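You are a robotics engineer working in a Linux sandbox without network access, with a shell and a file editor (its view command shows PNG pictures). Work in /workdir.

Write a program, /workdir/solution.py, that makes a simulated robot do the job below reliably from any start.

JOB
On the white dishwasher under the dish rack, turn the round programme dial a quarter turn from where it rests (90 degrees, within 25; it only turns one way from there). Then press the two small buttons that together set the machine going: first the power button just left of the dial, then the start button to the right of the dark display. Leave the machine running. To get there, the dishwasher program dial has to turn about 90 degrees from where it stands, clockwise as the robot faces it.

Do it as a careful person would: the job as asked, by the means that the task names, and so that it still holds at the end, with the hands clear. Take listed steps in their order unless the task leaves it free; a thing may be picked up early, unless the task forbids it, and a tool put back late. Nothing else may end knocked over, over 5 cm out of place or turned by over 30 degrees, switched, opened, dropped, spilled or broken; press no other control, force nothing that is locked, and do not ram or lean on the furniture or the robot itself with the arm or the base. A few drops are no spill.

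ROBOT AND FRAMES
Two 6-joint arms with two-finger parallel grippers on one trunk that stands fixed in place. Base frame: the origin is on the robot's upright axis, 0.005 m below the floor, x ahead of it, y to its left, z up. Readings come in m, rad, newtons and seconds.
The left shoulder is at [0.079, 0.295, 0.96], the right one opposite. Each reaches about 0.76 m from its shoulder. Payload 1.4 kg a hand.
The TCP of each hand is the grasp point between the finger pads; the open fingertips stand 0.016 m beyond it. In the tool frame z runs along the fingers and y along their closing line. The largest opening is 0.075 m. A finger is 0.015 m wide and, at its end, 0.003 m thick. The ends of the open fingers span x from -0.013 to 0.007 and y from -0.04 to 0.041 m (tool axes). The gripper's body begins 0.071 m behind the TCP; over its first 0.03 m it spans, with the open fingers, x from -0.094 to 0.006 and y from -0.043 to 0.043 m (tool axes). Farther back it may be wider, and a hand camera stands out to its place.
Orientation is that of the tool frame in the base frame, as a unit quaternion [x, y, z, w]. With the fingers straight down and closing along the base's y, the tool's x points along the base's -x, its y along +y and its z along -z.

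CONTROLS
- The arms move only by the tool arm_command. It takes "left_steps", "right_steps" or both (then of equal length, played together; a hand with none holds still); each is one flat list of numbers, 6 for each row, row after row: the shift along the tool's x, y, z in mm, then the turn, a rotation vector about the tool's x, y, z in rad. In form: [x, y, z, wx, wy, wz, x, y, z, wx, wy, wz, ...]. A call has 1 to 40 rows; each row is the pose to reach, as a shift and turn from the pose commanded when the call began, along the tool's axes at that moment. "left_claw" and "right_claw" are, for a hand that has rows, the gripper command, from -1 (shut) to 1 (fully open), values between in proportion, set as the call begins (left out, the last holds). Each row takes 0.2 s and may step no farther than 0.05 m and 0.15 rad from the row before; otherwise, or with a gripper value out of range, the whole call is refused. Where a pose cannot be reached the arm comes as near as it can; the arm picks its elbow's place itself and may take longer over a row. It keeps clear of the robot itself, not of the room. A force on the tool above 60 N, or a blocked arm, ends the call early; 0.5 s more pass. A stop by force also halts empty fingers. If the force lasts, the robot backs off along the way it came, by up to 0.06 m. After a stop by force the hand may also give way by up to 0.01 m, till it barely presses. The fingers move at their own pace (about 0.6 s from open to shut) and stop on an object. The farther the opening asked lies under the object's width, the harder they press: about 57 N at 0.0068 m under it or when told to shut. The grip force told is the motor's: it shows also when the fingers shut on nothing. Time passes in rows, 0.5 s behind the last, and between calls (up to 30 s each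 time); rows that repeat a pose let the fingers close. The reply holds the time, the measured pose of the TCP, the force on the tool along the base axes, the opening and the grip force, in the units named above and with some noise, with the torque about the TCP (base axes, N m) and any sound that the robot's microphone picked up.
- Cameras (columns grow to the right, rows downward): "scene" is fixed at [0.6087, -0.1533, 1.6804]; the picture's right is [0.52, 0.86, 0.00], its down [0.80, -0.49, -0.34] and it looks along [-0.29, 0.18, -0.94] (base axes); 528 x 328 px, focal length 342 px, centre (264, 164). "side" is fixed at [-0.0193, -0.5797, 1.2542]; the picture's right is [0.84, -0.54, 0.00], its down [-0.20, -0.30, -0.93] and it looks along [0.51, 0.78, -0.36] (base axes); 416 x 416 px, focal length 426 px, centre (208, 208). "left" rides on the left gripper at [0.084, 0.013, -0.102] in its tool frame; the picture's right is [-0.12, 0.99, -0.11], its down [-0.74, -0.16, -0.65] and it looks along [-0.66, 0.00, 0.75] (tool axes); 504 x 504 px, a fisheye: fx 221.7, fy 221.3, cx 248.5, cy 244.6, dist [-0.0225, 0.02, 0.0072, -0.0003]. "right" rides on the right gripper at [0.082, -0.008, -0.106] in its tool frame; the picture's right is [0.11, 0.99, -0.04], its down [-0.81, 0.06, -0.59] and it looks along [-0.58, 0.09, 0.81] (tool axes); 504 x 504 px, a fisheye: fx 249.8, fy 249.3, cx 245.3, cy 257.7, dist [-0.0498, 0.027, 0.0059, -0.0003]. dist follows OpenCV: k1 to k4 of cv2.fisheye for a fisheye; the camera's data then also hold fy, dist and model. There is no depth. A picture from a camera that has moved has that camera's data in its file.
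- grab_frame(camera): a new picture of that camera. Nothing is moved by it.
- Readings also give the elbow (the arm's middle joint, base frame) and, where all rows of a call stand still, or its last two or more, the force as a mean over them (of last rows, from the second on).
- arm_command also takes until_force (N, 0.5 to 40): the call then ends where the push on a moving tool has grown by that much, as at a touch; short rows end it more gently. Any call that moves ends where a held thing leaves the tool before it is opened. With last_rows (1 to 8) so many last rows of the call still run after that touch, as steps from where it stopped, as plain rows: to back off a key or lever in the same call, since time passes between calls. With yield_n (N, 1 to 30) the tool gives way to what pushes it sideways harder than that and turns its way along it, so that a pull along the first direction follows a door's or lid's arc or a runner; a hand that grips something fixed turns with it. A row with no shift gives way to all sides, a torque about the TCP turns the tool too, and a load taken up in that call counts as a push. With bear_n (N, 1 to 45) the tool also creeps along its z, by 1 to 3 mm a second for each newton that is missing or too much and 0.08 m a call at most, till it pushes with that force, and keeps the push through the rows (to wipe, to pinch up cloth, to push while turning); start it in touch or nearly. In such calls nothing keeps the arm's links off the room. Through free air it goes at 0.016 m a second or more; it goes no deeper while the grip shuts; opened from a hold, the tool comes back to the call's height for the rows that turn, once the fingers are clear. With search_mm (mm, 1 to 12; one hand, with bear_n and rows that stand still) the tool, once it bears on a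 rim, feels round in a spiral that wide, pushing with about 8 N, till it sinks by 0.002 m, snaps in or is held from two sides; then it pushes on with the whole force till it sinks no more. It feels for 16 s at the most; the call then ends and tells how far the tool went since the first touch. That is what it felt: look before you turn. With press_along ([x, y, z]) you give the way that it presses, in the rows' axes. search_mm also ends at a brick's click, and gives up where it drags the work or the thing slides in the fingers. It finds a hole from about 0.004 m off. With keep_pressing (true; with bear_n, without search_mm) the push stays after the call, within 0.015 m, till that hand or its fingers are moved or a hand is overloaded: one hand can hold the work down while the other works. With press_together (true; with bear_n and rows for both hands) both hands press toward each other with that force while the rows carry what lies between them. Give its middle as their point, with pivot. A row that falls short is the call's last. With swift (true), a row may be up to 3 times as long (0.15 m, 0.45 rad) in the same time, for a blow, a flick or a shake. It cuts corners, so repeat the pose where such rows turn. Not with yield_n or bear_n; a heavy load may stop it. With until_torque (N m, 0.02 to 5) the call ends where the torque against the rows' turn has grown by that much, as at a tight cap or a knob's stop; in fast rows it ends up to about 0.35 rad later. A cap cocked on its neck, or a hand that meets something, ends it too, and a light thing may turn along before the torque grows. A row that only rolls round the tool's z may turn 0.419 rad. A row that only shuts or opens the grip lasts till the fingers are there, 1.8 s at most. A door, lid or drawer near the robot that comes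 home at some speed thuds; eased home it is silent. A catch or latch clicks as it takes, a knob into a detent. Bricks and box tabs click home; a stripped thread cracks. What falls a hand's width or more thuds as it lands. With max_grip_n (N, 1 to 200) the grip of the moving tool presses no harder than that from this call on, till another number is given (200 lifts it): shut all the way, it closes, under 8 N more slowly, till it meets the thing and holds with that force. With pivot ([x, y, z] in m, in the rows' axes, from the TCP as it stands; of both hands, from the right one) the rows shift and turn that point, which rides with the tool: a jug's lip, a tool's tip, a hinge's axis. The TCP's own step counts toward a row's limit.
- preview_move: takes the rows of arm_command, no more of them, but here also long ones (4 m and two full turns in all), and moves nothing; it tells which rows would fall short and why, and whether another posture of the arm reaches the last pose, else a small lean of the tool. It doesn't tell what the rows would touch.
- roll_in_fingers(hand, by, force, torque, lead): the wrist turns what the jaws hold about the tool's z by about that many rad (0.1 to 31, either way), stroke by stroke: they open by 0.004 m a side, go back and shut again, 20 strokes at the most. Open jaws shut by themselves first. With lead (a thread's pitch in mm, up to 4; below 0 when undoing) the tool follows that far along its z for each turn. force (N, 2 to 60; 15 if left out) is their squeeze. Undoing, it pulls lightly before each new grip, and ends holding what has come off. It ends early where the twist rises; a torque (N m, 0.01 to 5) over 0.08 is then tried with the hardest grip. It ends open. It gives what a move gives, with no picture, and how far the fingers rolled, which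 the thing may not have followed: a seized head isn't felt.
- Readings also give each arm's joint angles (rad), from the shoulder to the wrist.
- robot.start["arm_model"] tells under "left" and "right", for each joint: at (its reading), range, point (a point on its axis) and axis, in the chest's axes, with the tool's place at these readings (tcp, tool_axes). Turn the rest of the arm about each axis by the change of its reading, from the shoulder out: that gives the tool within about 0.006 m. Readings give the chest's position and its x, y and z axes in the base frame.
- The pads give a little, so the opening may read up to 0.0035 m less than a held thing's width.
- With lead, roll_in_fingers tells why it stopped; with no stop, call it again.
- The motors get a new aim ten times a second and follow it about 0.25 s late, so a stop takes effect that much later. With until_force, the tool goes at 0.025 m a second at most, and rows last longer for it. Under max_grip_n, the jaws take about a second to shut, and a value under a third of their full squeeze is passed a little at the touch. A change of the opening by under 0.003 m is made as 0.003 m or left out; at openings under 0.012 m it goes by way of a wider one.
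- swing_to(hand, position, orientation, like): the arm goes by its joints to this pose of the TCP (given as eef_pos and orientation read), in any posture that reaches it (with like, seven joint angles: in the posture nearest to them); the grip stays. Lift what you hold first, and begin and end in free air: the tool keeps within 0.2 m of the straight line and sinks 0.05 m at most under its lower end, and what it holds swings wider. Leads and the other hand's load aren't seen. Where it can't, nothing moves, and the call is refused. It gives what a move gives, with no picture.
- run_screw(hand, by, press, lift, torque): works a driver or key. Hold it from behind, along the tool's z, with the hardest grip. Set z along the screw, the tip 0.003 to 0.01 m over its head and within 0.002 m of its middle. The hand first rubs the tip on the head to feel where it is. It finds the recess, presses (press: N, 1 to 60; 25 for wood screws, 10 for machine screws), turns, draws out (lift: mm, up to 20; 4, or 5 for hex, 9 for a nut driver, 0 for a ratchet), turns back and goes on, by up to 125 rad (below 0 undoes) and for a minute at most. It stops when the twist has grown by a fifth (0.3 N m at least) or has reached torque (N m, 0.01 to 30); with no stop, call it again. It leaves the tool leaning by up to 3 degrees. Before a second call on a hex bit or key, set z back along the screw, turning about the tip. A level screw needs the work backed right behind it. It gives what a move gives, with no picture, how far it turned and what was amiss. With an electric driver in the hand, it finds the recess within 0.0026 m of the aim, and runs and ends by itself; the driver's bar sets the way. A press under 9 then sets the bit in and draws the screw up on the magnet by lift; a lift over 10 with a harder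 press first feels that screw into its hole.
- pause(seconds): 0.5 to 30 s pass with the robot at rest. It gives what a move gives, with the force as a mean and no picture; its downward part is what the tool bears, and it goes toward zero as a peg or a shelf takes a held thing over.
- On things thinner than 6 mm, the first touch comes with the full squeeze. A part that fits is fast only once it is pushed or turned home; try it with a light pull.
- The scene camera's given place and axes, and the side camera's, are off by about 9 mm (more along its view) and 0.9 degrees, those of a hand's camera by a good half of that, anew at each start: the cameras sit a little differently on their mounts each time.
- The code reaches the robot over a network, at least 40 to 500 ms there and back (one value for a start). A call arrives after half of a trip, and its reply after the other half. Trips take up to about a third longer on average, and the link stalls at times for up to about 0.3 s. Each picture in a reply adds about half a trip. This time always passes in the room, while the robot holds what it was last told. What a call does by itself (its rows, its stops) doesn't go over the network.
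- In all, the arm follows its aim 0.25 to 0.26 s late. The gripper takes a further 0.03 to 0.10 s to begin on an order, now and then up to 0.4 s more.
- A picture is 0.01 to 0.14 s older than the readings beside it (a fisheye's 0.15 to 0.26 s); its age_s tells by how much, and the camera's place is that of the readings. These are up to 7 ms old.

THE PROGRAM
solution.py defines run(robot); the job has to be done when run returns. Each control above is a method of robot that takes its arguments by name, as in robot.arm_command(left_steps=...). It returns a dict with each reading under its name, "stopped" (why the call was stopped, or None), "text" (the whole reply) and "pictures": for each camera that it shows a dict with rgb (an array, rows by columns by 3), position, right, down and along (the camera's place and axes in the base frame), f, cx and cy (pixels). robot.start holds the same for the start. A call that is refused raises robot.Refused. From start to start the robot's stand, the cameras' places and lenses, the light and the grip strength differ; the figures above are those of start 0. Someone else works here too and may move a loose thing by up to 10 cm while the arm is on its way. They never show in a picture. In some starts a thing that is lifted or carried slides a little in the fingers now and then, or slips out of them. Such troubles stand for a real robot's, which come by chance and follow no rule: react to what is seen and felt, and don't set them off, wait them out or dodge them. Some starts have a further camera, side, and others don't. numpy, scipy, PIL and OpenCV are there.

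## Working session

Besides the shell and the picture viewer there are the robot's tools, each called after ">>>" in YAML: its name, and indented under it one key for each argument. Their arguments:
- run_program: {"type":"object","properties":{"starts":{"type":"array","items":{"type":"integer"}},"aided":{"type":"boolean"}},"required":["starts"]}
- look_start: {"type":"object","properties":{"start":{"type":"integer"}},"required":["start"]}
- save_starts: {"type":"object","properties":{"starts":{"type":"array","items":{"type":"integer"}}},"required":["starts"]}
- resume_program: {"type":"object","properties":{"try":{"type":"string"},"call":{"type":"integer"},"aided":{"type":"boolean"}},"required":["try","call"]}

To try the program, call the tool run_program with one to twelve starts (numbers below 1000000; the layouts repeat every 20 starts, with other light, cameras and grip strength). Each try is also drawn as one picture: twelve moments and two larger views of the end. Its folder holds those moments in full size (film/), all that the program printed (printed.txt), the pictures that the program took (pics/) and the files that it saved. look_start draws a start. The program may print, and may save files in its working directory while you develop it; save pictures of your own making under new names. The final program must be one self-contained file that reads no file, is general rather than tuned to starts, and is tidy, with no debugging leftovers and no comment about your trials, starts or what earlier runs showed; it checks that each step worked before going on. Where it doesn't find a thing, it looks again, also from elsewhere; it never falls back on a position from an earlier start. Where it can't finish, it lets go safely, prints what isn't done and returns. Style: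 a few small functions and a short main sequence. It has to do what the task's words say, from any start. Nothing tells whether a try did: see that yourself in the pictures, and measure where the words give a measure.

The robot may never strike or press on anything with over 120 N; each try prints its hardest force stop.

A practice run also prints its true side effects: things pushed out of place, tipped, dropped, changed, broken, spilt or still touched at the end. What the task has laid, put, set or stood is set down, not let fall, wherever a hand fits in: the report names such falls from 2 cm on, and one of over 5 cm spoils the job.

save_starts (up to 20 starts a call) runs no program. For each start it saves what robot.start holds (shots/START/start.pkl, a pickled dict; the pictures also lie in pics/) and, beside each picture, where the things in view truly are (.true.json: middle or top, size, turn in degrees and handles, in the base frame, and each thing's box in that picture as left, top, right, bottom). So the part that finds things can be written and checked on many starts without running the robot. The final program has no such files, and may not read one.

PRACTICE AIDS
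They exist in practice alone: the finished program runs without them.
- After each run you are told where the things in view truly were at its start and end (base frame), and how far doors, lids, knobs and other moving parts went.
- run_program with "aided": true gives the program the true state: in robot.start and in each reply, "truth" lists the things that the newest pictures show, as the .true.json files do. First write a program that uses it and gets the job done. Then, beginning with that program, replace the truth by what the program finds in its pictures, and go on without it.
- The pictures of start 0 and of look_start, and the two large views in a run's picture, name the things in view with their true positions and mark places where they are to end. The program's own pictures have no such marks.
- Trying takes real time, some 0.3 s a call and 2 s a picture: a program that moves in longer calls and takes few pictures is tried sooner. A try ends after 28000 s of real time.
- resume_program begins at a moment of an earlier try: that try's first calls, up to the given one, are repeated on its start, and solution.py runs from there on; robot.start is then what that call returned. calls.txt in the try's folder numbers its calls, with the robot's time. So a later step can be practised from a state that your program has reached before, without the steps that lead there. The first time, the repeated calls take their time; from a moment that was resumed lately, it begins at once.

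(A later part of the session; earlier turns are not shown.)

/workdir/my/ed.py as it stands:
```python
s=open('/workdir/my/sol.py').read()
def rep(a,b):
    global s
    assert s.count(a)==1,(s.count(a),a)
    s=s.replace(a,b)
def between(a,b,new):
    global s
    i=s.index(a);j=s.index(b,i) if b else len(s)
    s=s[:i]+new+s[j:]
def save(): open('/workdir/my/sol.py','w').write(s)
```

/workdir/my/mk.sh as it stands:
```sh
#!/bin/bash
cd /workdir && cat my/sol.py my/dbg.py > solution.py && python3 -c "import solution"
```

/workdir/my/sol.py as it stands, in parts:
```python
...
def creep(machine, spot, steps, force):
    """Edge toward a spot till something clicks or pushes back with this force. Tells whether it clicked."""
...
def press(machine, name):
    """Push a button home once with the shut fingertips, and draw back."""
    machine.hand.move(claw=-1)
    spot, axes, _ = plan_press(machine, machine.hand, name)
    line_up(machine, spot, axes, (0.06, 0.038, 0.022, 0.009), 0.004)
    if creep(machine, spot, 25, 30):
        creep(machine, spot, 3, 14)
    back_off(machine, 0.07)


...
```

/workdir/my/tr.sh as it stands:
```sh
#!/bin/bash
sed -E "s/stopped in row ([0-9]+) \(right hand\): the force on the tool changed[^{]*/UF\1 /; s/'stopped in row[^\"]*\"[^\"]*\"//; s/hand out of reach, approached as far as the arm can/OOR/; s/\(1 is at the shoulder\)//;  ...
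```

```bash
cd /workdir; for r in runs/012_*; do echo $r; grep creep $r/trace.txt | sed 's/press_until\/press\///' | cut -c1-190 | awk '{print}' | grep -B2 -A3 click; done
```

```text
runs/012_start12
 53.6 creep cmd [-0.4  0.5 -1.1] err [ 0.3 -0.7  0.4] at [-56.2  -6.    7.6] F [-0.1  5.6 10.3] w 0.0 j [ 1.13 -0.84]   
 54.4 creep cmd [-0.3  0.6 -1.1] err [ 0.   0.2 -0. ] at [-56.5  -5.2   6.5] F [ 2.2  8.  10.4] w 0.0 j [ 1.13 -0.84]   
 55.3 creep cmd [-0.1  0.1 -1.1] err [0.6 0.2 0.1] at [-55.9  -5.    5.5] F [1.1 2.5 3.4] w 0.0 j [ 1.12 -0.83]   {'heard': 'click'}
 56.2 creep cmd [-0.5 -0.  -1.1] err [-0.7 -0.2  0.5] at [-57.1  -5.3   4.9] F [ 0.5  7.8 14.1] w 0.0 j [ 1.11 -0.83]   
 88.6 creep cmd [-0.3  0.1 -3. ] err [-0.2  0.1 -0.1] at [267.4  -0.    9. ] F [-2.3  3.3  0.5] w 0.0 j [ 0.9  -0.65]   
 89.5 creep cmd [ 0. -0. -3.] err [-0.1 -0.3  2.3] at [267.3  -0.3   8.3] F [-7.4  6.   2.7] w 0.0 j [ 0.9  -0.65]   
 90.4 creep cmd [ 0.1  0.2 -3. ] err [0.5 0.1 2.4] at [267.9  -0.1   7.7] F [ 3.3 -1.4  2.1] w 0.0 j [ 0.9  -0.65]   
 91.3 creep cmd [-0.3  0.  -3. ] err [ 0.1 -0.5  2.8] at [267.7  -0.5   7.4] F [-4.5  5.1  3.6] w 0.0 j [ 0.9  -0.65]   
 92.2 creep cmd [-0.2  0.3 -3. ] err [ 0.  -0.7  2.1] at [267.5  -0.9   6.4] F [-12.4   9.2   4.5] w 0.0 j [ 0.89 -0.64]   {'heard': 'click'}
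 93.0 creep cmd [-0.   0.5 -3. ] err [ 0.2 -0.2  2.7] at [267.6  -0.6   6.1] F [-8.1  6.4  5.6] w 0.0 j [ 0.89 -0.64]   
 93.9 creep cmd [-0.1  0.4 -3. ] err [-0.1 -0.6  2.5] at [267.5  -0.9   5.6] F [-13.4   9.3   7.1] w 0.0 j [ 0.89 -0.64]   
 94.8 creep cmd [-0.   0.5 -3. ] err [ 0.2 -0.3  1.9] at [267.6  -0.7   4.4] F [-12.5   8.7   8.5] w 0.0 j [ 0.88 -0.63]   
runs/012_start18
 53.9 creep cmd [-0.1 -0.2 -1.1] err [-0.3 -0.4  0.4] at [-58.6  -4.3   7.7] F [0.8 3.  6.9] w 0.0 j [ 1.17 -0.77]   
 54.8 creep cmd [ 0.1  0.1 -1.1] err [ 0.4 -0.4  0.3] at [-58.2  -4.6   6.9] F [1.5 4.7 8.6] w 0.0 j [ 1.16 -0.76]   
 55.6 creep cmd [-0.2  0.3 -1.1] err [0.3 0.1 0.1] at [-58.   -4.2   5.8] F [1.8 4.5 9.1] w 0.0 j [ 1.15 -0.76]   {'heard': 'click'}
 56.4 creep cmd [-0.3  0.1 -1.1] err [ 0.  -0.3  0.5] at [-58.3  -4.5   5.2] F [ 1.2  6.2 11. ] w 0.0 j [ 1.14 -0.75]   
 57.2 creep cmd [-0.1  0.2 -1.1] err [ 0.1 -0.1  0.8] at [-58.3  -4.4   5. ] F [ 1.5  6.5 12.1] w 0.0 j [ 1.14 -0.75]   
 58.1 creep cmd [-0.1  0.2 -1.1] err [ 0.1 -0.4  0.8] at [-58.3  -4.6   4.6] F [ 1.1  7.8 16.5] w 0.0 j [ 1.14 -0.74]   
--
 99.1 creep cmd [-1.   1.3 -3. ] err [ 1.1 -1.1  2.6] at [266.5  -1.8   2.5] F [ 1.9 -0.2  3.8] w 0.0 j [ 0.81 -0.52]   
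100.0 creep cmd [-1.   1.2 -3. ] err [ 1.  -0.8  2.4] at [266.5  -1.4   2. ] F [-1.3 -1.3  3.5] w 0.0 j [ 0.81 -0.52]   
100.8 creep cmd [-1.  1. -3.] err [ 1.1 -1.6  2.5] at [266.5  -2.1   1.5] F [-3.4  0.8  4.8] w 0.0 j [ 0.8  -0.51]   {'heard': 'click'}
101.7 creep cmd [-1.   1.4 -3. ] err [ 0.9 -1.   2.7] at [266.4  -1.7   1.2] F [ 1.2 -0.8  4.8] w 0.0 j [ 0.8  -0.51]   
102.7 creep cmd [-0.9  1.2 -3. ] err [ 0.6 -0.9  2.4] at [266.   -1.5   0.6] F [ 5.1 -1.9  5.4] w 0.0 j [ 0.81 -0.51]   
103.6 creep cmd [-0.7  1.  -3. ] err [ 0.5 -1.1  2.8] at [265.9  -1.6   0.4] F [-0.8 -0.9  5.5] w 0.0 j [ 0.82 -0.51]   
runs/012_start52
 54.1 creep cmd [ 0.   0.3 -1.2] err [-0.3 -0.4 -0.6] at [-57.2  -4.7   7.4] F [-0.1  3.9  2.3] w 0.0 j [ 1.13 -0.84]   
 55.0 creep cmd [ 0.2  0.4 -1.2] err [ 0.4 -0.3  0.6] at [-56.6  -4.7   6.9] F [0.8 4.  8.1] w 0.0 j [ 1.13 -0.83]   
 55.8 creep cmd [-0.2  0.4 -1.2] err [ 0.8 -0.1  0.2] at [-55.9  -4.5   5.9] F [-0.2  3.7  7.2] w 0.0 j [ 1.12 -0.83]   {'heard': 'click'}
 56.7 creep cmd [-0.6  0.2 -1.1] err [-0.2 -0.3  0.7] at [-56.6  -4.6   5.4] F [1.1 5.  7. ] w 0.0 j [ 1.11 -0.82]   
 57.6 creep cmd [-0.1  0.3 -1.1] err [-0.1 -0.7  0.7] at [-56.8  -5.    5. ] F [ 1.5  9.3 15. ] w 0.0 j [ 1.11 -0.82]   
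 92.8 creep cmd [ 0.4 -0.2 -3. ] err [ 1.  -0.8  0.3] at [264.5  -0.7   8.7] F [-7.6  5.2  1. ] w 0.0 j [ 0.89 -0.65]   
 93.6 creep cmd [-0.4  0.4 -3. ] err [ 0.7 -0.2  0.9] at [264.8  -0.5   6.7] F [ 1.9 -0.1  0.6] w 0.0 j [ 0.89 -0.65]   
 94.5 creep cmd [-0.6  0.3 -3. ] err [-0.1 -0.8  2.2] at [264.2  -1.1   5.9] F [-4.2  4.5  3.2] w 0.0 j [ 0.89 -0.65]   
 95.4 creep cmd [-0.2  0.6 -3. ] err [ 0.3 -0.   2.4] at [264.2  -0.5   5.2] F [-6.4  4.9  2. ] w 0.0 j [ 0.89 -0.65]   {'heard': 'click'}
 96.3 creep cmd [-0.3  0.3 -3. ] err [-0.1 -0.4  1.7] at [263.9  -0.6   4. ] F [-8.3  6.2  3.7] w 0.0 j [ 0.89 -0.65]   
 97.2 creep cmd [-0.1  0.3 -3. ] err [ 0.1 -0.7  2.5] at [264.   -0.9   3.5] F [-10.5   8.5   6.2] w 0.0 j [ 0.88 -0.65]   
 98.1 creep cmd [-0.1  0.5 -3. ] err [0.7 0.  2.9] at [264.6  -0.4   3.4] F [-1.   1.9  4.2] w 0.0 j [ 0.88 -0.65]   
runs/012_start6
 62.1 creep cmd [ 0.1  0.9 -1. ] err [-0.5 -1.1  0.8] at [-64.3  -6.1   6.1] F [ 0.4  5.7 11.2] w 0.0 j [ 1.48 -0.74]   
 63.0 creep cmd [ 0.3  1.  -1. ] err [ 0.4 -0.8  0.5] at [-63.6  -5.9   5.6] F [ 1.8  4.7 13.7] w 0.0 j [ 1.48 -0.74]   
 63.9 creep cmd [-0.1  0.9 -1. ] err [ 0.2 -1.   0.6] at [-63.5  -6.    5.1] F [ 0.6  5.6 14.5] w 0.0 j [ 1.47 -0.74]   {'heard': 'click'}
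 83.2 creep cmd [-0.1 -0.5 -1.3] err [ 0.2 -0.1  0.1] at [294.1  -4.4  11.4] F [-5.8  3.2  9.6] w 0.0 j [ 0.95 -0.47]   
 84.1 creep cmd [-0.2 -0.1 -1.3] err [ 0.6 -0.4  0.4] at [294.5  -4.9  10.5] F [-5.1  3.4 10.7] w 0.0 j [ 0.94 -0.47]   
 85.0 creep cmd [-0.4  0.2 -1.3] err [ 0.4 -0.5 -0.7] at [294.5  -5.3   8.5] F [-2.9  3.4  7.2] w 0.0 j [ 0.92 -0.46]   
--
 87.7 creep cmd [ 0.4  0.7 -1.3] err [-0.4 -0.5  0.7] at [293.1  -5.7   6.2] F [-6.4  4.6 12.1] w 0.0 j [ 0.89 -0.43]   
 88.7 creep cmd [ 0.4  0.6 -1.3] err [-0.3 -0.5  0.8] at [293.3  -5.6   5.7] F [-7.2  4.8 16. ] w 0.0 j [ 0.89 -0.43]   
 89.6 creep cmd [ 0.3  0.6 -1.3] err [-0.4 -1.2  0.5] at [293.2  -6.1   4.9] F [-11.8   7.8  23.6] w 0.0 j [ 0.88 -0.43]   {'heard': 'click'}
runs/012_start64
 52.7 creep cmd [-0.1 -0.3 -1.1] err [ 0.2 -0.2 -0. ] at [-57.9  -4.7   6.5] F [ 1.4  5.9 10. ] w 0.0 j [ 1.19 -0.84]   
 53.5 creep cmd [-0.2  0.  -1.1] err [ 0.  -0.2  0.3] at [-58.   -4.8   5.7] F [0.6 5.7 8.7] w 0.0 j [ 1.19 -0.84]   
 54.3 creep cmd [-0.1  0.1 -1.1] err [-0.3 -0.2 -0.2] at [-58.4  -4.9   4.4] F [-0.4  5.4 11.6] w 0.0 j [ 1.18 -0.83]   {'heard': 'click'}
 55.2 creep cmd [ 0.1  0.1 -1.1] err [-1.   0.3  0.5] at [-59.3  -4.5   3.7] F [ 1.2  8.  15.4] w 0.0 j [ 1.17 -0.83]   
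 70.5 creep cmd [ 0.5 -0.1 -1.3] err [ 0.2 -1.  -0.3] at [268.9   2.4  11.8] F [-3.1  5.3  8.2] w 0.0 j [ 0.78 -0.82]   
 71.3 creep cmd [ 0.   0.6 -1.3] err [ 0.  -1.2  0.4] at [269.    1.7  10.8] F [-4.   8.4 12.8] w 0.0 j [ 0.76 -0.8 ]   
--
 77.1 creep cmd [ 0.2 -0.2 -1.3] err [-0.4  0.2 -0.5] at [268.5   3.8   2. ] F [-2.3  4.4  7.2] w 0.0 j [ 0.65 -0.74]   
 77.9 creep cmd [ 0.3 -0.2 -1.3] err [ 0.  -0.4 -0.1] at [268.8   3.1   0.5] F [-5.5 10.2 16.3] w 0.0 j [ 0.62 -0.73]   
 78.7 creep cmd [ 0.1  0.2 -1.3] err [ 0.4 -0.   0.2] at [269.3   3.2  -0.6] F [-6.8  9.5 17.8] w 0.0 j [ 0.59 -0.71]   {'heard': 'click'}
runs/012_start9
 58.7 creep cmd [ 0.5 -0.1 -1.1] err [ 0.9  0.4 -0.3] at [-62.8  -4.5   6.9] F [-0.1  1.7  2.7] w 0.0 j [ 1.57 -0.9 ]   
 59.8 creep cmd [-0.3 -0.3 -1.1] err [ 0.1 -0.   0.4] at [-63.   -4.8   6.2] F [0.9 4.9 7.3] w 0.0 j [ 1.57 -0.9 ]   
 60.7 creep cmd [-0.2 -0.1 -1.1] err [0.5 0.4 0.3] at [-62.8  -4.6   5.4] F [0.3 4.6 7.8] w 0.0 j [ 1.57 -0.9 ]   {'heard': 'click'}
 61.7 creep cmd [-0.4 -0.3 -1.1] err [ 1.1 -0.3  0.3] at [-62.   -5.2   4.6] F [ 1.   6.7 14. ] w 0.0 j [ 1.56 -0.89]   
 62.7 creep cmd [-0.8  0.1 -1.1] err [-0.3  0.2  0.5] at [-63.1  -4.9   4. ] F [-0.1  4.2  8.7] w 0.0 j [ 1.55 -0.89]   
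 63.6 creep cmd [-0.2 -0.1 -1.1] err [ 0.  -0.2  1.1] at [-63.2  -5.2   4. ] F [ 1.4  7.5 15.3] w 0.0 j [ 1.55 -0.89]   
--
 86.4 creep cmd [ 0.3  0.4 -1.3] err [ 0.3 -0.1 -0.1] at [291.6  -4.    5.2] F [-7.8  6.9 15.6] w 0.0 j [ 0.99 -0.59]   
 87.4 creep cmd [-0.   0.2 -1.3] err [-0.  -0.   0.4] at [291.6  -3.8   4.3] F [-5.5  6.1 10.2] w 0.0 j [ 0.98 -0.59]   
 88.4 creep cmd [-0.   0.1 -1.3] err [-0.1 -0.1  0.7] at [291.5  -3.8   3.8] F [-5.2  4.4 12.1] w 0.0 j [ 0.98 -0.58]   {'heard': 'click'}
 89.4 creep cmd [ 0.   0.1 -1.3] err [ 0.  -0.5  1.1] at [291.6  -4.2   3.6] F [-8.   7.8 17.3] w 0.0 j [ 0.97 -0.58]   
```

```bash
cd /workdir/my; python3 - <<'EOF'
from ed import *
rep("""    if creep(machine, spot, 25, 30):
        creep(machine, spot, 3, 14)
""","""    if creep(machine, spot, steps=25, force=35):
        creep(machine, spot, steps=3, force=25)
""")
save()
EOF
./mk.sh
```

```text
(no output)
```

>>> run_program:
  starts: [25,27,8,10,31,13,14,15,16,17]

```text
start 25: the program ran to its end; ended at 98 s after 70 calls; force stops 0; side effects: none; picture: runs/013_start25/film.png
truly, at the start (base frame, m): dishwasher program dial middle [0.516, 0.204, 0.753], turned to 0.0 degrees (shut 0.0, open 240.0); dishwasher power button middle [0.479, 0.249, 0.747], slid to -0.0 (shut 0.0, open 0.002); dishwasher start button middle [0.717, 0.026, 0.747], slid to -0.0 (shut 0.0, open 0.002); red cup middle [0.568, 0.311, 0.931], turned -133.0 degrees; water glass middle [0.566, 0.414, 0.943], turned -133.0 degrees; water glass middle [0.628, 0.481, 0.943], turned -133.0 degrees; dish rack middle [0.686, 0.388, 0.931], turned -133.0 degrees; water glass middle [0.69, 0.547, 0.943], turned -133.0 degrees; white crock middle [0.801, 0.412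, 0.991], turned -18.0 degrees
truly, at the end (base frame, m): dishwasher program dial middle [0.516, 0.204, 0.753], turned to 86.7 degrees (shut 0.0, open 240.0); dishwasher power button middle [0.479, 0.249, 0.747], slid to -0.0 (shut 0.0, open 0.002); dishwasher start button middle [0.717, 0.026, 0.747], slid to -0.0 (shut 0.0, open 0.002); red cup middle [0.568, 0.311, 0.931], turned -133.0 degrees; water glass middle [0.566, 0.414, 0.943], turned -133.0 degrees; dishwasher door middle [0.574, 0.21, 0.456], turned to -0.0 degrees (shut 0.0, open 88.0); dish rack middle [0.686, 0.388, 0.931], turned -133.0 degrees
truly, parts that move: dishwasher program dial turns from 0 (shut) to 240 (open) degrees: 0 at the start, 0 to 86.7 on the way, 86.7 at the end; dishwasher power button slides from 0 (shut) to 2 (open) mm: -0 at the start, -0 to 1.9 on the way, -0 at the end; dishwasher start button slides from 0 (shut) to 2 (open) mm: -0 at the start, -0 to 1.9 on the way, -0 at the end; dishwasher door turns from 0 (shut) to 88 (open) degrees: -0 at the start, -0 to 0.1 on the way, -0 at the end
moves 49 pics 21 failed looks 0 clicks [('twist_dial', 34.5), ('creep', 57.8), ('creep', 87.8)] maxF 28 min share 0.80 right relines 0 creeps 20 OOR 0

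start 27: the program ran to its end; ended at 111 s after 82 calls; force stops 0; side effects: none; picture: runs/013_start27/film.png
truly, at the start (base frame, m): dishwasher program dial middle [0.466, 0.258, 0.814], turned to 0.0 degrees (shut 0.0, open 240.0); dishwasher power button middle [0.424, 0.305, 0.807], slid to -0.0 (shut 0.0, open 0.002); dishwasher start button middle [0.697, 0.077, 0.807], slid to -0.0 (shut 0.0, open 0.002); red cup middle [0.516, 0.379, 1.008], turned -130.0 degrees; water glass middle [0.508, 0.491, 1.021], turned -130.0 degrees; dish rack middle [0.641, 0.47, 1.009], turned -130.0 degrees; water glass middle [0.571, 0.567, 1.021], turned -130.0 degrees
truly, at the end (base frame, m): dishwasher program dial middle [0.466, 0.258, 0.814], turned to 89.4 degrees (shut 0.0, open 240.0); dishwasher power button middle [0.424, 0.305, 0.807], slid to -0.0 (shut 0.0, open 0.002); dishwasher start button middle [0.697, 0.077, 0.807], slid to -0.0 (shut 0.0, open 0.002); red cup middle [0.516, 0.379, 1.008], turned -130.0 degrees; water glass middle [0.508, 0.491, 1.021], turned -130.0 degrees; dishwasher door middle [0.53, 0.269, 0.489], turned to -0.0 degrees (shut 0.0, open 88.0); dish rack middle [0.641, 0.47, 1.009], turned -130.0 degrees; water glass middle [0.571, 0.567, 1.021], turned -130.0 degrees
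truly, parts that move: dishwasher program dial turns from 0 (shut) to 240 (open) degrees: 0 at the start, 0 to 89.4 on the way, 89.4 at the end; dishwasher power button slides from 0 (shut) to 2 (open) mm: -0 at the start, -0 to 2.1 on the way, -0 at the end; dishwasher start button slides from 0 (shut) to 2 (open) mm: -0 at the start, -0 to 2.1 on the way, -0 at the end; dishwasher door turns from 0 (shut) to 88 (open) degrees: -0 at the start, -0 to -0 on the way, -0 at the end
moves 57 pics 25 failed looks 0 clicks [('twist_dial', 31.3), ('creep', 54.6), ('creep', 102.1)] maxF 21 min share 0.80 right relines 1 creeps 23 OOR 0

start 8: the program ran to its end; ended at 126 s after 86 calls; force stops 0; side effects: none; picture: runs/013_start8/film.png
truly, at the start (base frame, m): dishwasher program dial middle [0.55, 0.186, 0.732], turned to 0.0 degrees (shut 0.0, open 240.0); dishwasher power button middle [0.518, 0.234, 0.726], slid to -0.0 (shut 0.0, open 0.002); dishwasher start button middle [0.736, -0.006, 0.726], slid to -0.0 (shut 0.0, open 0.002); red cup middle [0.61, 0.288, 0.909], turned -138.0 degrees; water glass middle [0.617, 0.391, 0.921], turned -138.0 degrees; dish rack middle [0.734, 0.355, 0.909], turned -138.0 degrees; water glass middle [0.684, 0.451, 0.921], turned -138.0 degrees; water glass middle [0.751, 0.512, 0.921], turned -138.0 degrees
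truly, at the end (base frame, m): dishwasher program dial middle [0.55, 0.186, 0.732], turned to 88.0 degrees (shut 0.0, open 240.0); dishwasher power button middle [0.518, 0.234, 0.726], slid to -0.0 (shut 0.0, open 0.002); dishwasher start button middle [0.736, -0.006, 0.726], slid to -0.0 (shut 0.0, open 0.002); red cup middle [0.61, 0.288, 0.909], turned -138.0 degrees; dishwasher door middle [0.609, 0.188, 0.437], turned to -0.0 degrees (shut 0.0, open 88.0); dish rack middle [0.734, 0.355, 0.909], turned -138.0 degrees; water glass middle [0.617, 0.391, 0.921], turned -138.0 degrees
truly, parts that move: dishwasher program dial turns from 0 (shut) to 240 (open) degrees: 0 at the start, 0 to 88.1 on the way, 88 at the end; dishwasher power button slides from 0 (shut) to 2 (open) mm: -0 at the start, -0 to 1.9 on the way, -0 at the end; dishwasher start button slides from 0 (shut) to 2 (open) mm: -0 at the start, -0 to 1.9 on the way, -0 at the end; dishwasher door turns from 0 (shut) to 88 (open) degrees: -0 at the start, -0 to -0 on the way, -0 at the end
moves 58 pics 28 failed looks 0 clicks [('twist_dial', 44.6), ('creep', 80.7), ('creep', 114.9)] maxF 37 min share 0.70 right relines 2 creeps 20 OOR 0

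start 10: the program ran to its end; ended at 88 s after 69 calls; force stops 0; side effects: none; picture: runs/013_start10/film.png
truly, at the start (base frame, m): dishwasher program dial middle [0.543, 0.15, 0.752], turned to 0.0 degrees (shut 0.0, open 240.0); dishwasher power button middle [0.509, 0.198, 0.746], slid to -0.0 (shut 0.0, open 0.002); dishwasher start button middle [0.738, -0.036, 0.746], slid to -0.0 (shut 0.0, open 0.002); red cup middle [0.6, 0.256, 0.931], turned -136.0 degrees; water glass middle [0.603, 0.36, 0.943], turned -136.0 degrees; dish rack middle [0.722, 0.329, 0.931], turned -136.0 degrees; water glass middle [0.668, 0.424, 0.943], turned -136.0 degrees
truly, at the end (base frame, m): dishwasher program dial middle [0.543, 0.15, 0.752], turned to 88.4 degrees (shut 0.0, open 240.0); dishwasher power button middle [0.509, 0.198, 0.746], slid to -0.0 (shut 0.0, open 0.002); dishwasher start button middle [0.738, -0.036, 0.746], slid to -0.0 (shut 0.0, open 0.002); red cup middle [0.6, 0.256, 0.931], turned -136.0 degrees; dishwasher door middle [0.603, 0.154, 0.454], turned to -0.0 degrees (shut 0.0, open 88.0); water glass middle [0.603, 0.36, 0.943], turned -136.0 degrees; dish rack middle [0.722, 0.329, 0.931], turned -136.0 degrees
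truly, parts that move: dishwasher program dial turns from 0 (shut) to 240 (open) degrees: 0 at the start, 0 to 88.4 on the way, 88.4 at the end; dishwasher power button slides from 0 (shut) to 2 (open) mm: -0 at the start, -0 to 1.9 on the way, -0 at the end; dishwasher start button slides from 0 (shut) to 2 (open) mm: -0 at the start, -0 to 1.9 on the way, -0 at the end; dishwasher door turns from 0 (shut) to 88 (open) degrees: -0 at the start, -0 to -0 on the way, -0 at the end
moves 48 pics 21 failed looks 0 clicks [('twist_dial', 32.3), ('creep', 53.3), ('creep', 79.1)] maxF 21 min share 0.80 right relines 0 creeps 19 OOR 0

start 31: the program ran to its end; ended at 91 s after 69 calls; force stops 0; side effects: none; picture: runs/013_start31/film.png
truly, at the start (base frame, m): dishwasher program dial middle [0.471, 0.25, 0.708], turned to 0.0 degrees (shut 0.0, open 240.0); dishwasher power button middle [0.433, 0.291, 0.702], slid to -0.0 (shut 0.0, open 0.002); dishwasher start button middle [0.678, 0.095, 0.702], slid to -0.0 (shut 0.0, open 0.002); red cup middle [0.513, 0.357, 0.879], turned -129.0 degrees; water glass middle [0.503, 0.456, 0.891], turned -129.0 degrees; water glass middle [0.557, 0.525, 0.891], turned -129.0 degrees; dish rack middle [0.62, 0.441, 0.88], turned -129.0 degrees
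truly, at the end (base frame, m): dishwasher program dial middle [0.471, 0.25, 0.708], turned to 90.9 degrees (shut 0.0, open 240.0); dishwasher power button middle [0.433, 0.291, 0.702], slid to -0.0 (shut 0.0, open 0.002); dishwasher start button middle [0.678, 0.095, 0.702], slid to -0.0 (shut 0.0, open 0.002); red cup middle [0.513, 0.357, 0.879], turned -129.0 degrees; water glass middle [0.503, 0.456, 0.891], turned -129.0 degrees; dishwasher door middle [0.526, 0.261, 0.422], turned to -0.0 degrees (shut 0.0, open 88.0); dish rack middle [0.62, 0.441, 0.88], turned -129.0 degrees; water glass middle [0.557, 0.525, 0.891], turned -129.0 degrees
truly, parts that move: dishwasher program dial turns from 0 (shut) to 240 (open) degrees: 0 at the start, 0 to 90.9 on the way, 90.9 at the end; dishwasher power button slides from 0 (shut) to 2 (open) mm: -0 at the start, -0 to 1.8 on the way, -0 at the end; dishwasher start button slides from 0 (shut) to 2 (open) mm: -0 at the start, -0 to 1.9 on the way, -0 at the end; dishwasher door turns from 0 (shut) to 88 (open) degrees: -0 at the start, -0 to -0 on the way, -0 at the end
moves 48 pics 21 failed looks 0 clicks [('twist_dial', 34.4), ('creep', 57.8), ('creep', 81.0)] maxF 32 min share 0.94 right relines 0 creeps 19 OOR 0

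start 13: the program ran to its end; ended at 105 s after 73 calls; force stops 0; side effects: none; picture: runs/013_start13/film.png
truly, at the start (base frame, m): dishwasher program dial middle [0.519, 0.116, 0.835], turned to 0.0 degrees (shut 0.0, open 240.0); dishwasher power button middle [0.485, 0.172, 0.829], slid to -0.0 (shut 0.0, open 0.002); dishwasher start button middle [0.718, -0.111, 0.829], slid to -0.0 (shut 0.0, open 0.002); red cup middle [0.593, 0.228, 1.035], turned -141.0 degrees; water glass middle [0.606, 0.344, 1.049], turned -141.0 degrees
truly, at the end (base frame, m): dishwasher program dial middle [0.519, 0.116, 0.835], turned to 86.8 degrees (shut 0.0, open 240.0); dishwasher power button middle [0.485, 0.172, 0.829], slid to -0.0 (shut 0.0, open 0.002); dishwasher start button middle [0.718, -0.111, 0.829], slid to -0.0 (shut 0.0, open 0.002); red cup middle [0.593, 0.228, 1.035], turned -141.0 degrees; water glass middle [0.606, 0.344, 1.049], turned -141.0 degrees; dishwasher door middle [0.585, 0.115, 0.501], turned to -0.0 degrees (shut 0.0, open 88.0); dish rack middle [0.736, 0.297, 1.036], turned -141.0 degrees
truly, parts that move: dishwasher program dial turns from 0 (shut) to 240 (open) degrees: 0 at the start, 0 to 86.8 on the way, 86.8 at the end; dishwasher power button slides from 0 (shut) to 2 (open) mm: -0 at the start, -0 to 2.2 on the way, -0 at the end; dishwasher start button slides from 0 (shut) to 2 (open) mm: -0 at the start, -0 to 2.2 on the way, -0 at the end; dishwasher door turns from 0 (shut) to 88 (open) degrees: -0 at the start, -0 to -0 on the way, -0 at the end
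moves 50 pics 22 failed looks 0 clicks [('twist_dial', 35.7), ('creep', 62.1), ('creep', 90.8)] maxF 15 min share 0.86 right relines 0 creeps 21 OOR 0

start 14: the program ran to its end; ended at 88 s after 71 calls; force stops 0; side effects: none; picture: runs/013_start14/film.png
truly, at the start (base frame, m): dishwasher program dial middle [0.542, 0.194, 0.818], turned to 0.0 degrees (shut 0.0, open 240.0); dishwasher power button middle [0.506, 0.247, 0.811], slid to -0.0 (shut 0.0, open 0.002); dishwasher start button middle [0.75, -0.013, 0.811], slid to -0.0 (shut 0.0, open 0.002); water glass middle [0.611, 0.421, 1.025], turned -137.0 degrees; red cup middle [0.606, 0.308, 1.012], turned -137.0 degrees; water glass middle [0.684, 0.489, 1.025], turned -137.0 degrees
truly, at the end (base frame, m): dishwasher program dial middle [0.542, 0.194, 0.818], turned to 89.4 degrees (shut 0.0, open 240.0); dishwasher power button middle [0.506, 0.247, 0.811], slid to -0.0 (shut 0.0, open 0.002); dishwasher start button middle [0.75, -0.013, 0.811], slid to -0.0 (shut 0.0, open 0.002); red cup middle [0.606, 0.308, 1.012], turned -137.0 degrees; water glass middle [0.611, 0.421, 1.025], turned -137.0 degrees; dishwasher door middle [0.606, 0.197, 0.493], turned to -0.0 degrees (shut 0.0, open 88.0); dish rack middle [0.741, 0.384, 1.013], turned -137.0 degrees
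truly, parts that move: dishwasher program dial turns from 0 (shut) to 240 (open) degrees: 0 at the start, 0 to 89.4 on the way, 89.4 at the end; dishwasher power button slides from 0 (shut) to 2 (open) mm: -0 at the start, -0 to 2.1 on the way, -0 at the end; dishwasher start button slides from 0 (shut) to 2 (open) mm: -0 at the start, -0 to 2.1 on the way, -0 at the end; dishwasher door turns from 0 (shut) to 88 (open) degrees: -0 at the start, -0 to -0 on the way, -0 at the end
moves 50 pics 21 failed looks 0 clicks [('twist_dial', 31.4), ('creep', 51.7), ('creep', 78.1)] maxF 17 min share 1.00 right relines 0 creeps 21 OOR 0

start 15: the program ran to its end; ended at 118 s after 70 calls; force stops 0; side effects: none; picture: runs/013_start15/film.png
truly, at the start (base frame, m): dishwasher program dial middle [0.499, 0.21, 0.799], turned to 0.0 degrees (shut 0.0, open 240.0); dishwasher power button middle [0.457, 0.256, 0.792], slid to -0.0 (shut 0.0, open 0.002); dishwasher start button middle [0.73, 0.036, 0.792], slid to -0.0 (shut 0.0, open 0.002); red cup middle [0.547, 0.329, 0.99], turned -129.0 degrees; water glass middle [0.537, 0.439, 1.003], turned -129.0 degrees; dish rack middle [0.667, 0.421, 0.99], turned -129.0 degrees; water glass middle [0.598, 0.516, 1.003], turned -129.0 degrees
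truly, at the end (base frame, m): dishwasher program dial middle [0.499, 0.21, 0.799], turned to 88.5 degrees (shut 0.0, open 240.0); dishwasher power button middle [0.457, 0.256, 0.792], slid to -0.0 (shut 0.0, open 0.002); dishwasher start button middle [0.73, 0.036, 0.792], slid to -0.0 (shut 0.0, open 0.002); red cup middle [0.547, 0.329, 0.99], turned -129.0 degrees; water glass middle [0.537, 0.439, 1.003], turned -129.0 degrees; dishwasher door middle [0.562, 0.221, 0.48], turned to -0.0 degrees (shut 0.0, open 88.0); dish rack middle [0.667, 0.421, 0.99], turned -129.0 degrees; water glass middle [0.598, 0.516, 1.003], turned -129.0 degrees
truly, parts that move: dishwasher program dial turns from 0 (shut) to 240 (open) degrees: 0 at the start, 0 to 88.5 on the way, 88.5 at the end; dishwasher power button slides from 0 (shut) to 2 (open) mm: -0 at the start, -0 to 2.1 on the way, -0 at the end; dishwasher start button slides from 0 (shut) to 2 (open) mm: -0 at the start, -0 to 2.1 on the way, -0 at the end; dishwasher door turns from 0 (shut) to 88 (open) degrees: -0 at the start, -0 to -0 on the way, -0 at the end
moves 49 pics 21 failed looks 0 clicks [('twist_dial', 41.6), ('creep', 72.7), ('creep', 105.4)] maxF 22 min share 0.90 right relines 0 creeps 20 OOR 0

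start 16: the program ran to its end; ended at 91 s after 82 calls; force stops 0; side effects: none; picture: runs/013_start16/film.png
truly, at the start (base frame, m): dishwasher program dial middle [0.545, 0.158, 0.826], turned to 0.0 degrees (shut 0.0, open 240.0); dishwasher power button middle [0.507, 0.21, 0.82], slid to -0.0 (shut 0.0, open 0.002); dishwasher start button middle [0.762, -0.048, 0.82], slid to -0.0 (shut 0.0, open 0.002); red cup middle [0.608, 0.275, 1.025], turned -135.0 degrees; water glass middle [0.61, 0.39, 1.038], turned -135.0 degrees; dish rack middle [0.743, 0.357, 1.025], turned -135.0 degrees; water glass middle [0.682, 0.462, 1.038], turned -135.0 degrees
truly, at the end (base frame, m): dishwasher program dial middle [0.545, 0.158, 0.826], turned to 87.8 degrees (shut 0.0, open 240.0); dishwasher power button middle [0.507, 0.21, 0.82], slid to -0.0 (shut 0.0, open 0.002); dishwasher start button middle [0.762, -0.048, 0.82], slid to -0.0 (shut 0.0, open 0.002); red cup middle [0.608, 0.275, 1.025], turned -135.0 degrees; water glass middle [0.61, 0.39, 1.038], turned -135.0 degrees; dishwasher door middle [0.61, 0.162, 0.495], turned to -0.0 degrees (shut 0.0, open 88.0); dish rack middle [0.743, 0.357, 1.025], turned -135.0 degrees
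truly, parts that move: dishwasher program dial turns from 0 (shut) to 240 (open) degrees: 0 at the start, 0 to 87.8 on the way, 87.8 at the end; dishwasher power button slides from 0 (shut) to 2 (open) mm: -0 at the start, -0 to 1.6 on the way, -0 at the end; dishwasher start button slides from 0 (shut) to 2 (open) mm: -0 at the start, -0 to 2.1 on the way, -0 at the end; dishwasher door turns from 0 (shut) to 88 (open) degrees: -0 at the start, -0 to 0.2 on the way, -0 at the end
moves 59 pics 22 failed looks 0 clicks [('twist_dial', 30.4), ('creep', 55.5), ('creep', 80.0)] maxF 37 min share 0.83 right relines 0 creeps 30 OOR 0

start 17: the program ran to its end; ended at 111 s after 78 calls; force stops 0; side effects: none; picture: runs/013_start17/film.png
truly, at the start (base frame, m): dishwasher program dial middle [0.487, 0.243, 0.798], turned to 0.0 degrees (shut 0.0, open 240.0); dishwasher power button middle [0.445, 0.29, 0.792], slid to -0.0 (shut 0.0, open 0.002); dishwasher start button middle [0.717, 0.066, 0.792], slid to -0.0 (shut 0.0, open 0.002); red cup middle [0.536, 0.363, 0.991], turned -129.0 degrees; water glass middle [0.527, 0.474, 1.004], turned -129.0 degrees; dish rack middle [0.659, 0.455, 0.991], turned -129.0 degrees; water glass middle [0.59, 0.55, 1.004], turned -129.0 degrees
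truly, at the end (base frame, m): dishwasher program dial middle [0.487, 0.243, 0.798], turned to 91.0 degrees (shut 0.0, open 240.0); dishwasher power button middle [0.445, 0.29, 0.792], slid to -0.0 (shut 0.0, open 0.002); dishwasher start button middle [0.717, 0.066, 0.792], slid to -0.0 (shut 0.0, open 0.002); red cup middle [0.536, 0.363, 0.991], turned -129.0 degrees; water glass middle [0.527, 0.474, 1.004], turned -129.0 degrees; dishwasher door middle [0.55, 0.254, 0.477], turned to -0.0 degrees (shut 0.0, open 88.0); dish rack middle [0.659, 0.455, 0.991], turned -129.0 degrees; water glass middle [0.59, 0.55, 1.004], turned -129.0 degrees
truly, parts that move: dishwasher program dial turns from 0 (shut) to 240 (open) degrees: 0 at the start, 0 to 91 on the way, 91 at the end; dishwasher power button slides from 0 (shut) to 2 (open) mm: -0 at the start, -0 to 2.1 on the way, -0 at the end; dishwasher start button slides from 0 (shut) to 2 (open) mm: -0 at the start, -0 to 2.1 on the way, -0 at the end; dishwasher door turns from 0 (shut) to 88 (open) degrees: -0 at the start, -0 to -0 on the way, -0 at the end
moves 56 pics 22 failed looks 0 clicks [('twist_dial', 35.7), ('creep', 61.8), ('creep', 100.5)] maxF 19 min share 0.75 right relines 0 creeps 26 OOR 0
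```

```bash
cd /workdir; my/tr.sh runs/013_start8 | cut -c1-170 | sed -n 1,140p
```

```text
 3.4 visit cmd [-180.2 67.2 190.5] err [-0.7 -0.2 -2.3] at [0.239 0.3 1.078] F [ 0.7 -1.4 -1.1] w 0.075 j [1.83 1.36] 
 7.3 find_machine/visit cmd [ 0.5 5.1 -21.4] err [0.7 1.8 3.1] at [ 0.341 -0.038 0.893] F [-1.1 0.1 2.5] w 0.075 j [ 2.77 -0.75] 
 look 1 True sh 1.00/1 0.3s at [ 27.4 171.3 337.1] s 1.000 [1, 0, 0]
 11.4 take_measure cmd [ 32.2 -150.7 -207.3] err [-0.5 1.8 -0.3] at [ 59.5 22. 129.6] F [-1.6 2.9 4.5] w 0.075 j [ 1.84 -0.88] 
 look 2 True sh 1.00/1 0.3s at [ 61. 12.5 122. ] s 1.000 [2, 1, 0]
 == find_mount_error [-0.0038 -0.0039 0.0017]
 13.5 take_measure cmd [-25.4 -10.3 -24. ] err [ 3.5 -0.9 1.4] at [32.2 -1. 91.4] F [-0.9 2.5 4.1] w 0.075 j [ 1.7 -0.81] 
 look 3 True sh 0.96/1 0.2s at [35.2 -2.6 92.4] s 0.958 [3, 2, 0]
 == find_mount_error [-0.0042 -0.0039 0.0017]
 15.6 take_measure cmd [-16.1 -1.8 -33. ] err [-0.5 0.9 -0.9] at [18.7 -3.8 59.1] F [0.3 3.7 4.8] w 0.075 j [ 1.5 -0.69] 
 look 4 True sh 0.96/1 0.2s at [17.8 -5.4 59.4] s 0.960 [4, 2, 0]
 == find_mount_error [-0.004 -0.0038 0.0016]
 17.5 read_dial cmd [-18. 3.7 -2.2] err [-0.1 2.6 -3.1] at [-0.1 2.3 53.9] F [1. 2.9 0.3] w 0.075 j [ 1.51 -0.82] 
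 look 5 True sh 0.92/1 0.2s at [-0.9 1.6 54. ] s 0.961 [5, 3, 0]
 == pointer_angle 0.0
 20.6 twist_dial/line_up cmd [-1.1 -3.2 6. ] err [-0.1 -6.1 4.3] at [ 0.7 -6.7 64.4] F [0.7 3.1 2.7] w 0.075 j [ 1.46 -0.96] 
 look 6 True sh 1.00/1 0.2s at [ 2.2 -7.7 65.9] s 0.961 [6, 4, 0]
 23.2 twist_dial/line_up cmd [ -1.8 7.2 -23.9] err [-1.6 4. -0.5] at [-1.2 3.8 41.5] F [0.6 2.3 3.9] w 0.075 j [ 1.32 -0.87] 
 look 7 True sh 1.00/1 0.2s at [-2.2 2.7 41.3] s 0.961 [7, 4, 0]
 25.3 twist_dial/line_up cmd [ 2.4 -3.2 -13.3] err [-2.4 1.2 0.5] at [-2.2 0.7 28.5] F [0.6 3.1 5.9] w 0.075 j [ 1.22 -0.81] 
 look 8 True sh 1.00/1 0.2s at [-4.8 0.3 28.6] s 0.961 [8, 4, 0]
 27.9 twist_dial/line_up/back_off cmd [-0. 12. 61.4] err [ 4.4 -17.6 3.2] at [-0.5 -5.8 93.3] F [ 0.2 -4.3 -3.8] w 0.075 j [ 1.63 -1.02] 
 29.2 twist_dial/line_up cmd [ 1.3 4.9 -33.2] err [-5.4 20. -4.7] at [-4.6 20.2 55.2] F [0.2 3. 3.6] w 0.075 j [ 1.45 -0.96] 
 look 9 True sh 1.00/1 0.2s at [-5.8 21.7 55. ] s 0.961 [9, 4, 0]
 31.9 twist_dial/line_up cmd [ 6.2 -22.1 -13. ] err [ 1.7 -2. 2.7] at [ 2.1 -2.7 44.7] F [0. 3.2 5. ] w 0.075 j [ 1.34 -0.94] 
 look 10 True sh 1.00/1 0.2s at [ 3. -3.8 45.3] s 0.961 [10, 4, 0]
 34.3 twist_dial/line_up cmd [ -2.8 3.3 -17.3] err [ 0.2 -0. -1. ] at [ 0.4 -0.4 27. ] F [0.7 3.8 6.5] w 0.075 j [ 1.21 -0.86] 
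 look 11 True sh 1.00/1 0.2s at [ 0.5 -0.7 26.4] s 0.961 [11, 4, 0]
 36.5 twist_dial cmd [ -0.3 0.2 -18.4] err [-1.8 -0.7 -0.2] at [-1.6 -1.2 7.8] F [ 1.4 6.3 11.4] w 0.075 j [ 1.05 -0.76] 
 40.5 twist_dial cmd [0. 0. 0.] err [ 2.7 -0.3 -0.2] at [ 1.2 -1.5 7.6] F [0.5 4. 4.9] w 0.0373 j [ 1.04 -0.76] 
 44.6 twist_dial cmd [0. 0. 0.] err [ 0.9 -1.5 1.2] at [-2.6 -3.4 8.8] F [0.3 3.1 5.7] w 0.0374 j [ 1.13 -0.76] {'heard': 'click'}
 47.2 twist_dial cmd [0. 0. 0.] err [-0.6 0.6 0. ] at [-3.2 -2.8 8.9] F [ 0.2 0.4 -0.2] w 0.075 j [ 1.13 -0.77] 
 48.8 twist_dial/back_off cmd [-0. 12. 36.1] err [ -0.8 -13.8 2.1] at [-3.9 -5.2 47.2] F [-0.1 -3.9 -4.9] w 0.075 j [ 1.42 -0.89] 
 51.5 read_dial cmd [1.7 5.2 9.7] err [ 2. -0.9 -0.3] at [ 1.9 -1.5 56.6] F [ 1.1 -3.3 -3.6] w 0.075 j [ 1.52 -0.82] 
 look 12 True sh 0.92/1 0.3s at [ 4.3 0.2 55.4] s 0.961 [12, 5, 0]
 == pointer_angle 1.4311699866353502
 53.6 press cmd [0. 0. 0.] err [-0.1 0.7 -0.1] at [ 4.3 0.9 55.4] F [ 0.8 -2.9 -4.5] w 0.0 j [ 1.52 -0.83] 
 == plan_press (array([-0.0603, -0.0045, 0.004 ]), np.float64(0.5388))
 55.2 press/line_up cmd [-58.9 -6.1 8.7] err [ 1.3 17.3 -6.3] at [-53.8 13.3 57.5] F [0.6 2.6 0.8] w 0.0 j [ 1.54 -0.92] 
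 look 13 True sh 1.00/1 0.2s at [-53.7 12.5 58.6] s 0.961 [13, 6, 0]
 57.7 press/line_up cmd [ -2.5 -16.8 -16.7] err [-0.4 -2.5 2.9] at [-56.6 -6.8 44.7] F [2.1 3. 4.7] w 0.0 j [ 1.42 -0.9 ] 
 look 14 True sh 1.00/1 0.2s at [-57.1 -7.9 45.3] s 0.961 [14, 6, 0]
 60.0 press/line_up cmd [ -0.1 3.6 -19.5] err [-1.8 1.2 0.6] at [-59. -3.1 26.5] F [1.5 3. 4.9] w 0.0 j [ 1.3 -0.81] 
 look 15 True sh 1.00/1 0.3s at [-60.3 -2.7 25.8] s 0.961 [15, 6, 0]
 62.2 press/line_up cmd [ 2.4 -1.6 -13. ] err [-1.9 0.4 0.5] at [-59.7 -4. 13.4] F [0.4 3.3 4.9] w 0.0 j [ 1.2 -0.76] 
 look 16 True sh 1.00/1 0.2s at [-62.5 -4.8 13.7] s 0.961 [16, 6, 0]
 64.8 press/line_up/back_off cmd [ 0. 12. 76.3] err [ 4.8 -18.9 3. ] at [-57.8 -12.3 93.1] F [-1. -3.5 -4. ] w 0.0 j [ 1.7 -1.03] 
 66.3 press/line_up cmd [ 2.7 7.7 -29.2] err [-3.6 20.7 -3.3] at [-58.5 17. 60.4] F [0.1 4.1 2.5] w 0.0 j [ 1.56 -0.96] 
 look 17 True sh 1.00/1 0.2s at [-57.5 18.3 60.4] s 0.961 [17, 7, 0]
 69.1 press/line_up cmd [ 1.2 -22.6 -18.6] err [-1.6 -1.8 0.4] at [-57.9 -6.1 42.3] F [0.6 3.9 5.9] w 0.0 j [ 1.41 -0.92] 
 look 18 True sh 1.00/1 0.2s at [-58.9 -7.1 43.1] s 0.961 [18, 7, 0]
 71.4 press/line_up cmd [ 1.7 2.8 -17.3] err [0.4 0.5 0.2] at [-56.8 -3.7 26.1] F [1.2 2.8 6.2] w 0.0 j [ 1.3 -0.84] 
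 look 19 True sh 1.00/1 0.2s at [-56.9 -3.9 25.3] s 0.961 [19, 7, 0]
 73.4 press/line_up cmd [ -1. -0.4 -12.5] err [-0.4 -0.2 -0.1] at [-58.2 -4.5 12.7] F [0.3 3.3 5.4] w 0.0 j [ 1.2 -0.79] 
 look 20 True sh 1.00/1 0.2s at [-58.6 -5. 12.7] s 0.961 [20, 7, 0]
 75.0 press/creep cmd [ 0.4 0.4 -1.1] err [ 0.1 -0.4 0.5] at [-58.1 -5. 12.1] F [-0. 2. 4.2] w 0.0 j [ 1.19 -0.78] 
 75.9 press/creep cmd [ 0.1 0.4 -1.1] err [ 0.1 -0.1 0.7] at [-57.9 -4.7 11.7] F [0.4 3.1 5.1] w 0.0 j [ 1.19 -0.78] 
 76.8 press/creep cmd [-0. 0.2 -1.1] err [ 0.3 1.1 -1.4] at [-57.6 -3.4 9.1] F [0.2 3.5 7.1] w 0.0 j [ 1.18 -0.77] 
 77.8 press/creep cmd [-0.2 -0.6 -1.1] err [-0.7 -1.8 0.5] at [-58.5 -5.8 8.5] F [0.8 3.5 2.2] w 0.0 j [ 1.16 -0.77] 
 78.7 press/creep cmd [ 0.3 0.9 -1.1] err [ 0.4 0.4 -0. ] at [-57.8 -4.4 7.3] F [0.4 3.3 6. ] w 0.0 j [ 1.16 -0.76] 
 79.7 press/creep cmd [-0.1 0.1 -1.1] err [0.1 0.8 0. ] at [-57.8 -3.6 6.2] F [0.9 4.4 8.3] w 0.0 j [ 1.15 -0.76] 
 80.7 press/creep cmd [-0.1 -0.4 -1.1] err [-0.3 -0. 0.1] at [-58.1 -4.1 5.2] F [ 3. 7.8 16.1] w 0.0 j [ 1.14 -0.76] {'heard': 'click'}
 81.6 press/creep cmd [ 0.1 -0.2 -1.1] err [0.3 0.4 0.1] at [-57.7 -3.8 4.2] F [ 0.7 6. 12.1] w 0.0 j [ 1.13 -0.75] 
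 82.6 press/creep cmd [-0.1 -0.3 -1.1] err [-0. 0.1 0.8] at [-57.8 -4. 4. ] F [ 1.4 8.7 19.1] w 0.0 j [ 1.13 -0.75] 
 83.5 press/creep cmd [-0. -0.2 -1.1] err [ 0. -0. 0.8] at [-57.8 -4.3 3.7] F [ 1.8 9.9 25.2] w 0.0 j [ 1.12 -0.74] 
 85.5 press/back_off cmd [ 0. 12. 66.3] err [ 6.1 -18.4 1.7] at [-51.8 -11.2 71.7] F [ 0.4 -3. -4.5] w 0.0 j [ 1.58 -0.99] 
 88.5 display_is_lit/read_display cmd [199.3 50.7 8.9] err [-5.1 -4.1 1.5] at [143.9 34.5 82.4] F [-1.5 -2.6 0. ] w 0.0 j [ 1.65 -0.81] 
 look 21 True sh 1.00/1 0.2s at [145.2 43.2 78.1] s 0.961 [21, 7, 1]
 == lit_digits 0.2959
 == plan_press (array([ 0.279 , -0.0027, 0.004 ]), np.float64(0.5696))
 == plan_press (array([0.2779, 0.0026, 0.004 ]), np.float64(0.5928))
 90.1 press cmd [0. 0. 0.] err [ 0.1 -0. -0.1] at [145.3 43.2 78. ] F [-0.7 -3.7 0.5] w 0.0 j [ 1.65 -0.81] 
 == plan_press (array([ 0.279 , -0.0027, 0.004 ]), np.float64(0.5696))
 92.3 press/line_up cmd [110.3 -47.2 -14.7] err [ 0.4 19.8 -5.4] at [259.7 17.7 58.3] F [-2.3 1.5 4.7] w 0.0 j [ 1.34 -0.88] 
 look 22 True sh 0.87/6 1.7s at [260.2 20.4 54.8] s 0.961 [21, 7, 2]
 96.5 press/line_up cmd [ 2.9 -22.9 -12.9] err [ 1.1 3.1 -1. ] at [264.2 0.7 40.9] F [-1.3 3.6 5.4] w 0.0 j [ 1.19 -0.85] 
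 look 23 True sh 0.86/9 1.8s at [265.3 -0.4 41.7] s 0.961 [21, 7, 3]
100.4 press/line_up cmd [ 0.5 -2.1 -15.8] err [ 2.6 -0.7 0.6] at [268.4 -3.3 26.5] F [-0.6 1.2 2.6] w 0.0 j [ 1.04 -0.77] 
 look 24 True sh 1.00/12 2.0s at [270.8 -5.2 28.6] s 0.961 [21, 7, 3]
104.5 press/line_up cmd [ -2.9 2.6 -15.7] err [ 2.4 1. -0.2] at [270.3 -1.5 12.6] F [-1.7 4.6 7.7] w 0.0 j [ 0.91 -0.69] 
 look 25 True sh 0.70/31 3.4s at [270.7 0.3 11.7] s 0.961 [21, 7, 3]
109.2 press/creep cmd [-1.6 -1.7 -1.2] err [ 0.3 -0.5 0.5] at [269.4 -1.9 11. ] F [-2.5 5.6 10.4] w 0.0 j [ 0.89 -0.68] 
110.2 press/creep cmd [-0.9 -0.4 -1.2] err [0.1 0.2 0.3] at [268.6 -2. 10. ] F [-2.2 4.2 8.1] w 0.0 j [ 0.88 -0.68] 
111.1 press/creep cmd [-0.4 -0.3 -1.2] err [-0.8 0. 0.6] at [267.4 -2.3 9.4] F [-1.5 2.6 7.4] w 0.0 j [ 0.88 -0.68] 
112.1 press/creep cmd [ 0.3 -0.1 -1.2] err [-0. -0.5 -0.6] at [267.7 -2.9 7.6] F [-1. 4.1 7.6] w 0.0 j [ 0.86 -0.67] 
113.0 press/creep cmd [ 0.2 0.2 -1.2] err [ 0.6 0.3 -0.5] at [268.5 -2.4 5.9] F [-2.9 4. 8.2] w 0.0 j [ 0.84 -0.65] 
114.0 press/creep cmd [-0.3 -0.1 -1.2] err [0.1 0. 0.7] at [268.3 -2.5 5.4] F [-2.3 5.2 9.6] w 0.0 j [ 0.83 -0.65] 
114.9 press/creep cmd [-0.2 -0.1 -1.2] err [0.1 0. 0. ] at [268.2 -2.5 4.2] F [-3.2 5.4 11.4] w 0.0 j [ 0.81 -0.64] {'heard': 'click'}
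115.9 press/creep cmd [-0.1 -0. -1.2] err [-0.1 -0. -0.1] at [268. -2.6 2.9] F [-4.3 6.2 15.6] w 0.0 j [ 0.8 -0.64] 
116.8 press/creep cmd [-0. 0. -1.2] err [ 0. -0.3 0.8] at [268. -2.8 2.5] F [-5.1 8.4 21.9] w 0.0 j [ 0.8 -0.63] 
117.8 press/creep cmd [-0. 0.2 -1.2] err [ 0.5 -0.7 1. ] at [268.5 -3.3 2.2] F [-10.9 12.6 33. ] w 0.0 j [ 0.79 -0.63] 
119.8 press/back_off cmd [-0. 12. 67.8] err [ -5.5 -18. 0.3] at [262.8 -9.9 70.3] F [ 1.3 -3. -5.5] w 0.0 j [ 1.37 -0.93] 
122.2 display_counts_down/read_display cmd [-110.1 50.3 41.2] err [ 3.7 2.7 -0.7] at [152.9 41.6 110.2] F [ 1.1 -5.8 -2.7] w 0.0 j [ 1.82 -0.9 ] 
 look 26 True sh 1.00/1 0.3s at [153.1 44.4 110.4] s 0.961 [22, 7, 4]
 == lit_digits 0.2726
 == lit_digits 0.2969
```

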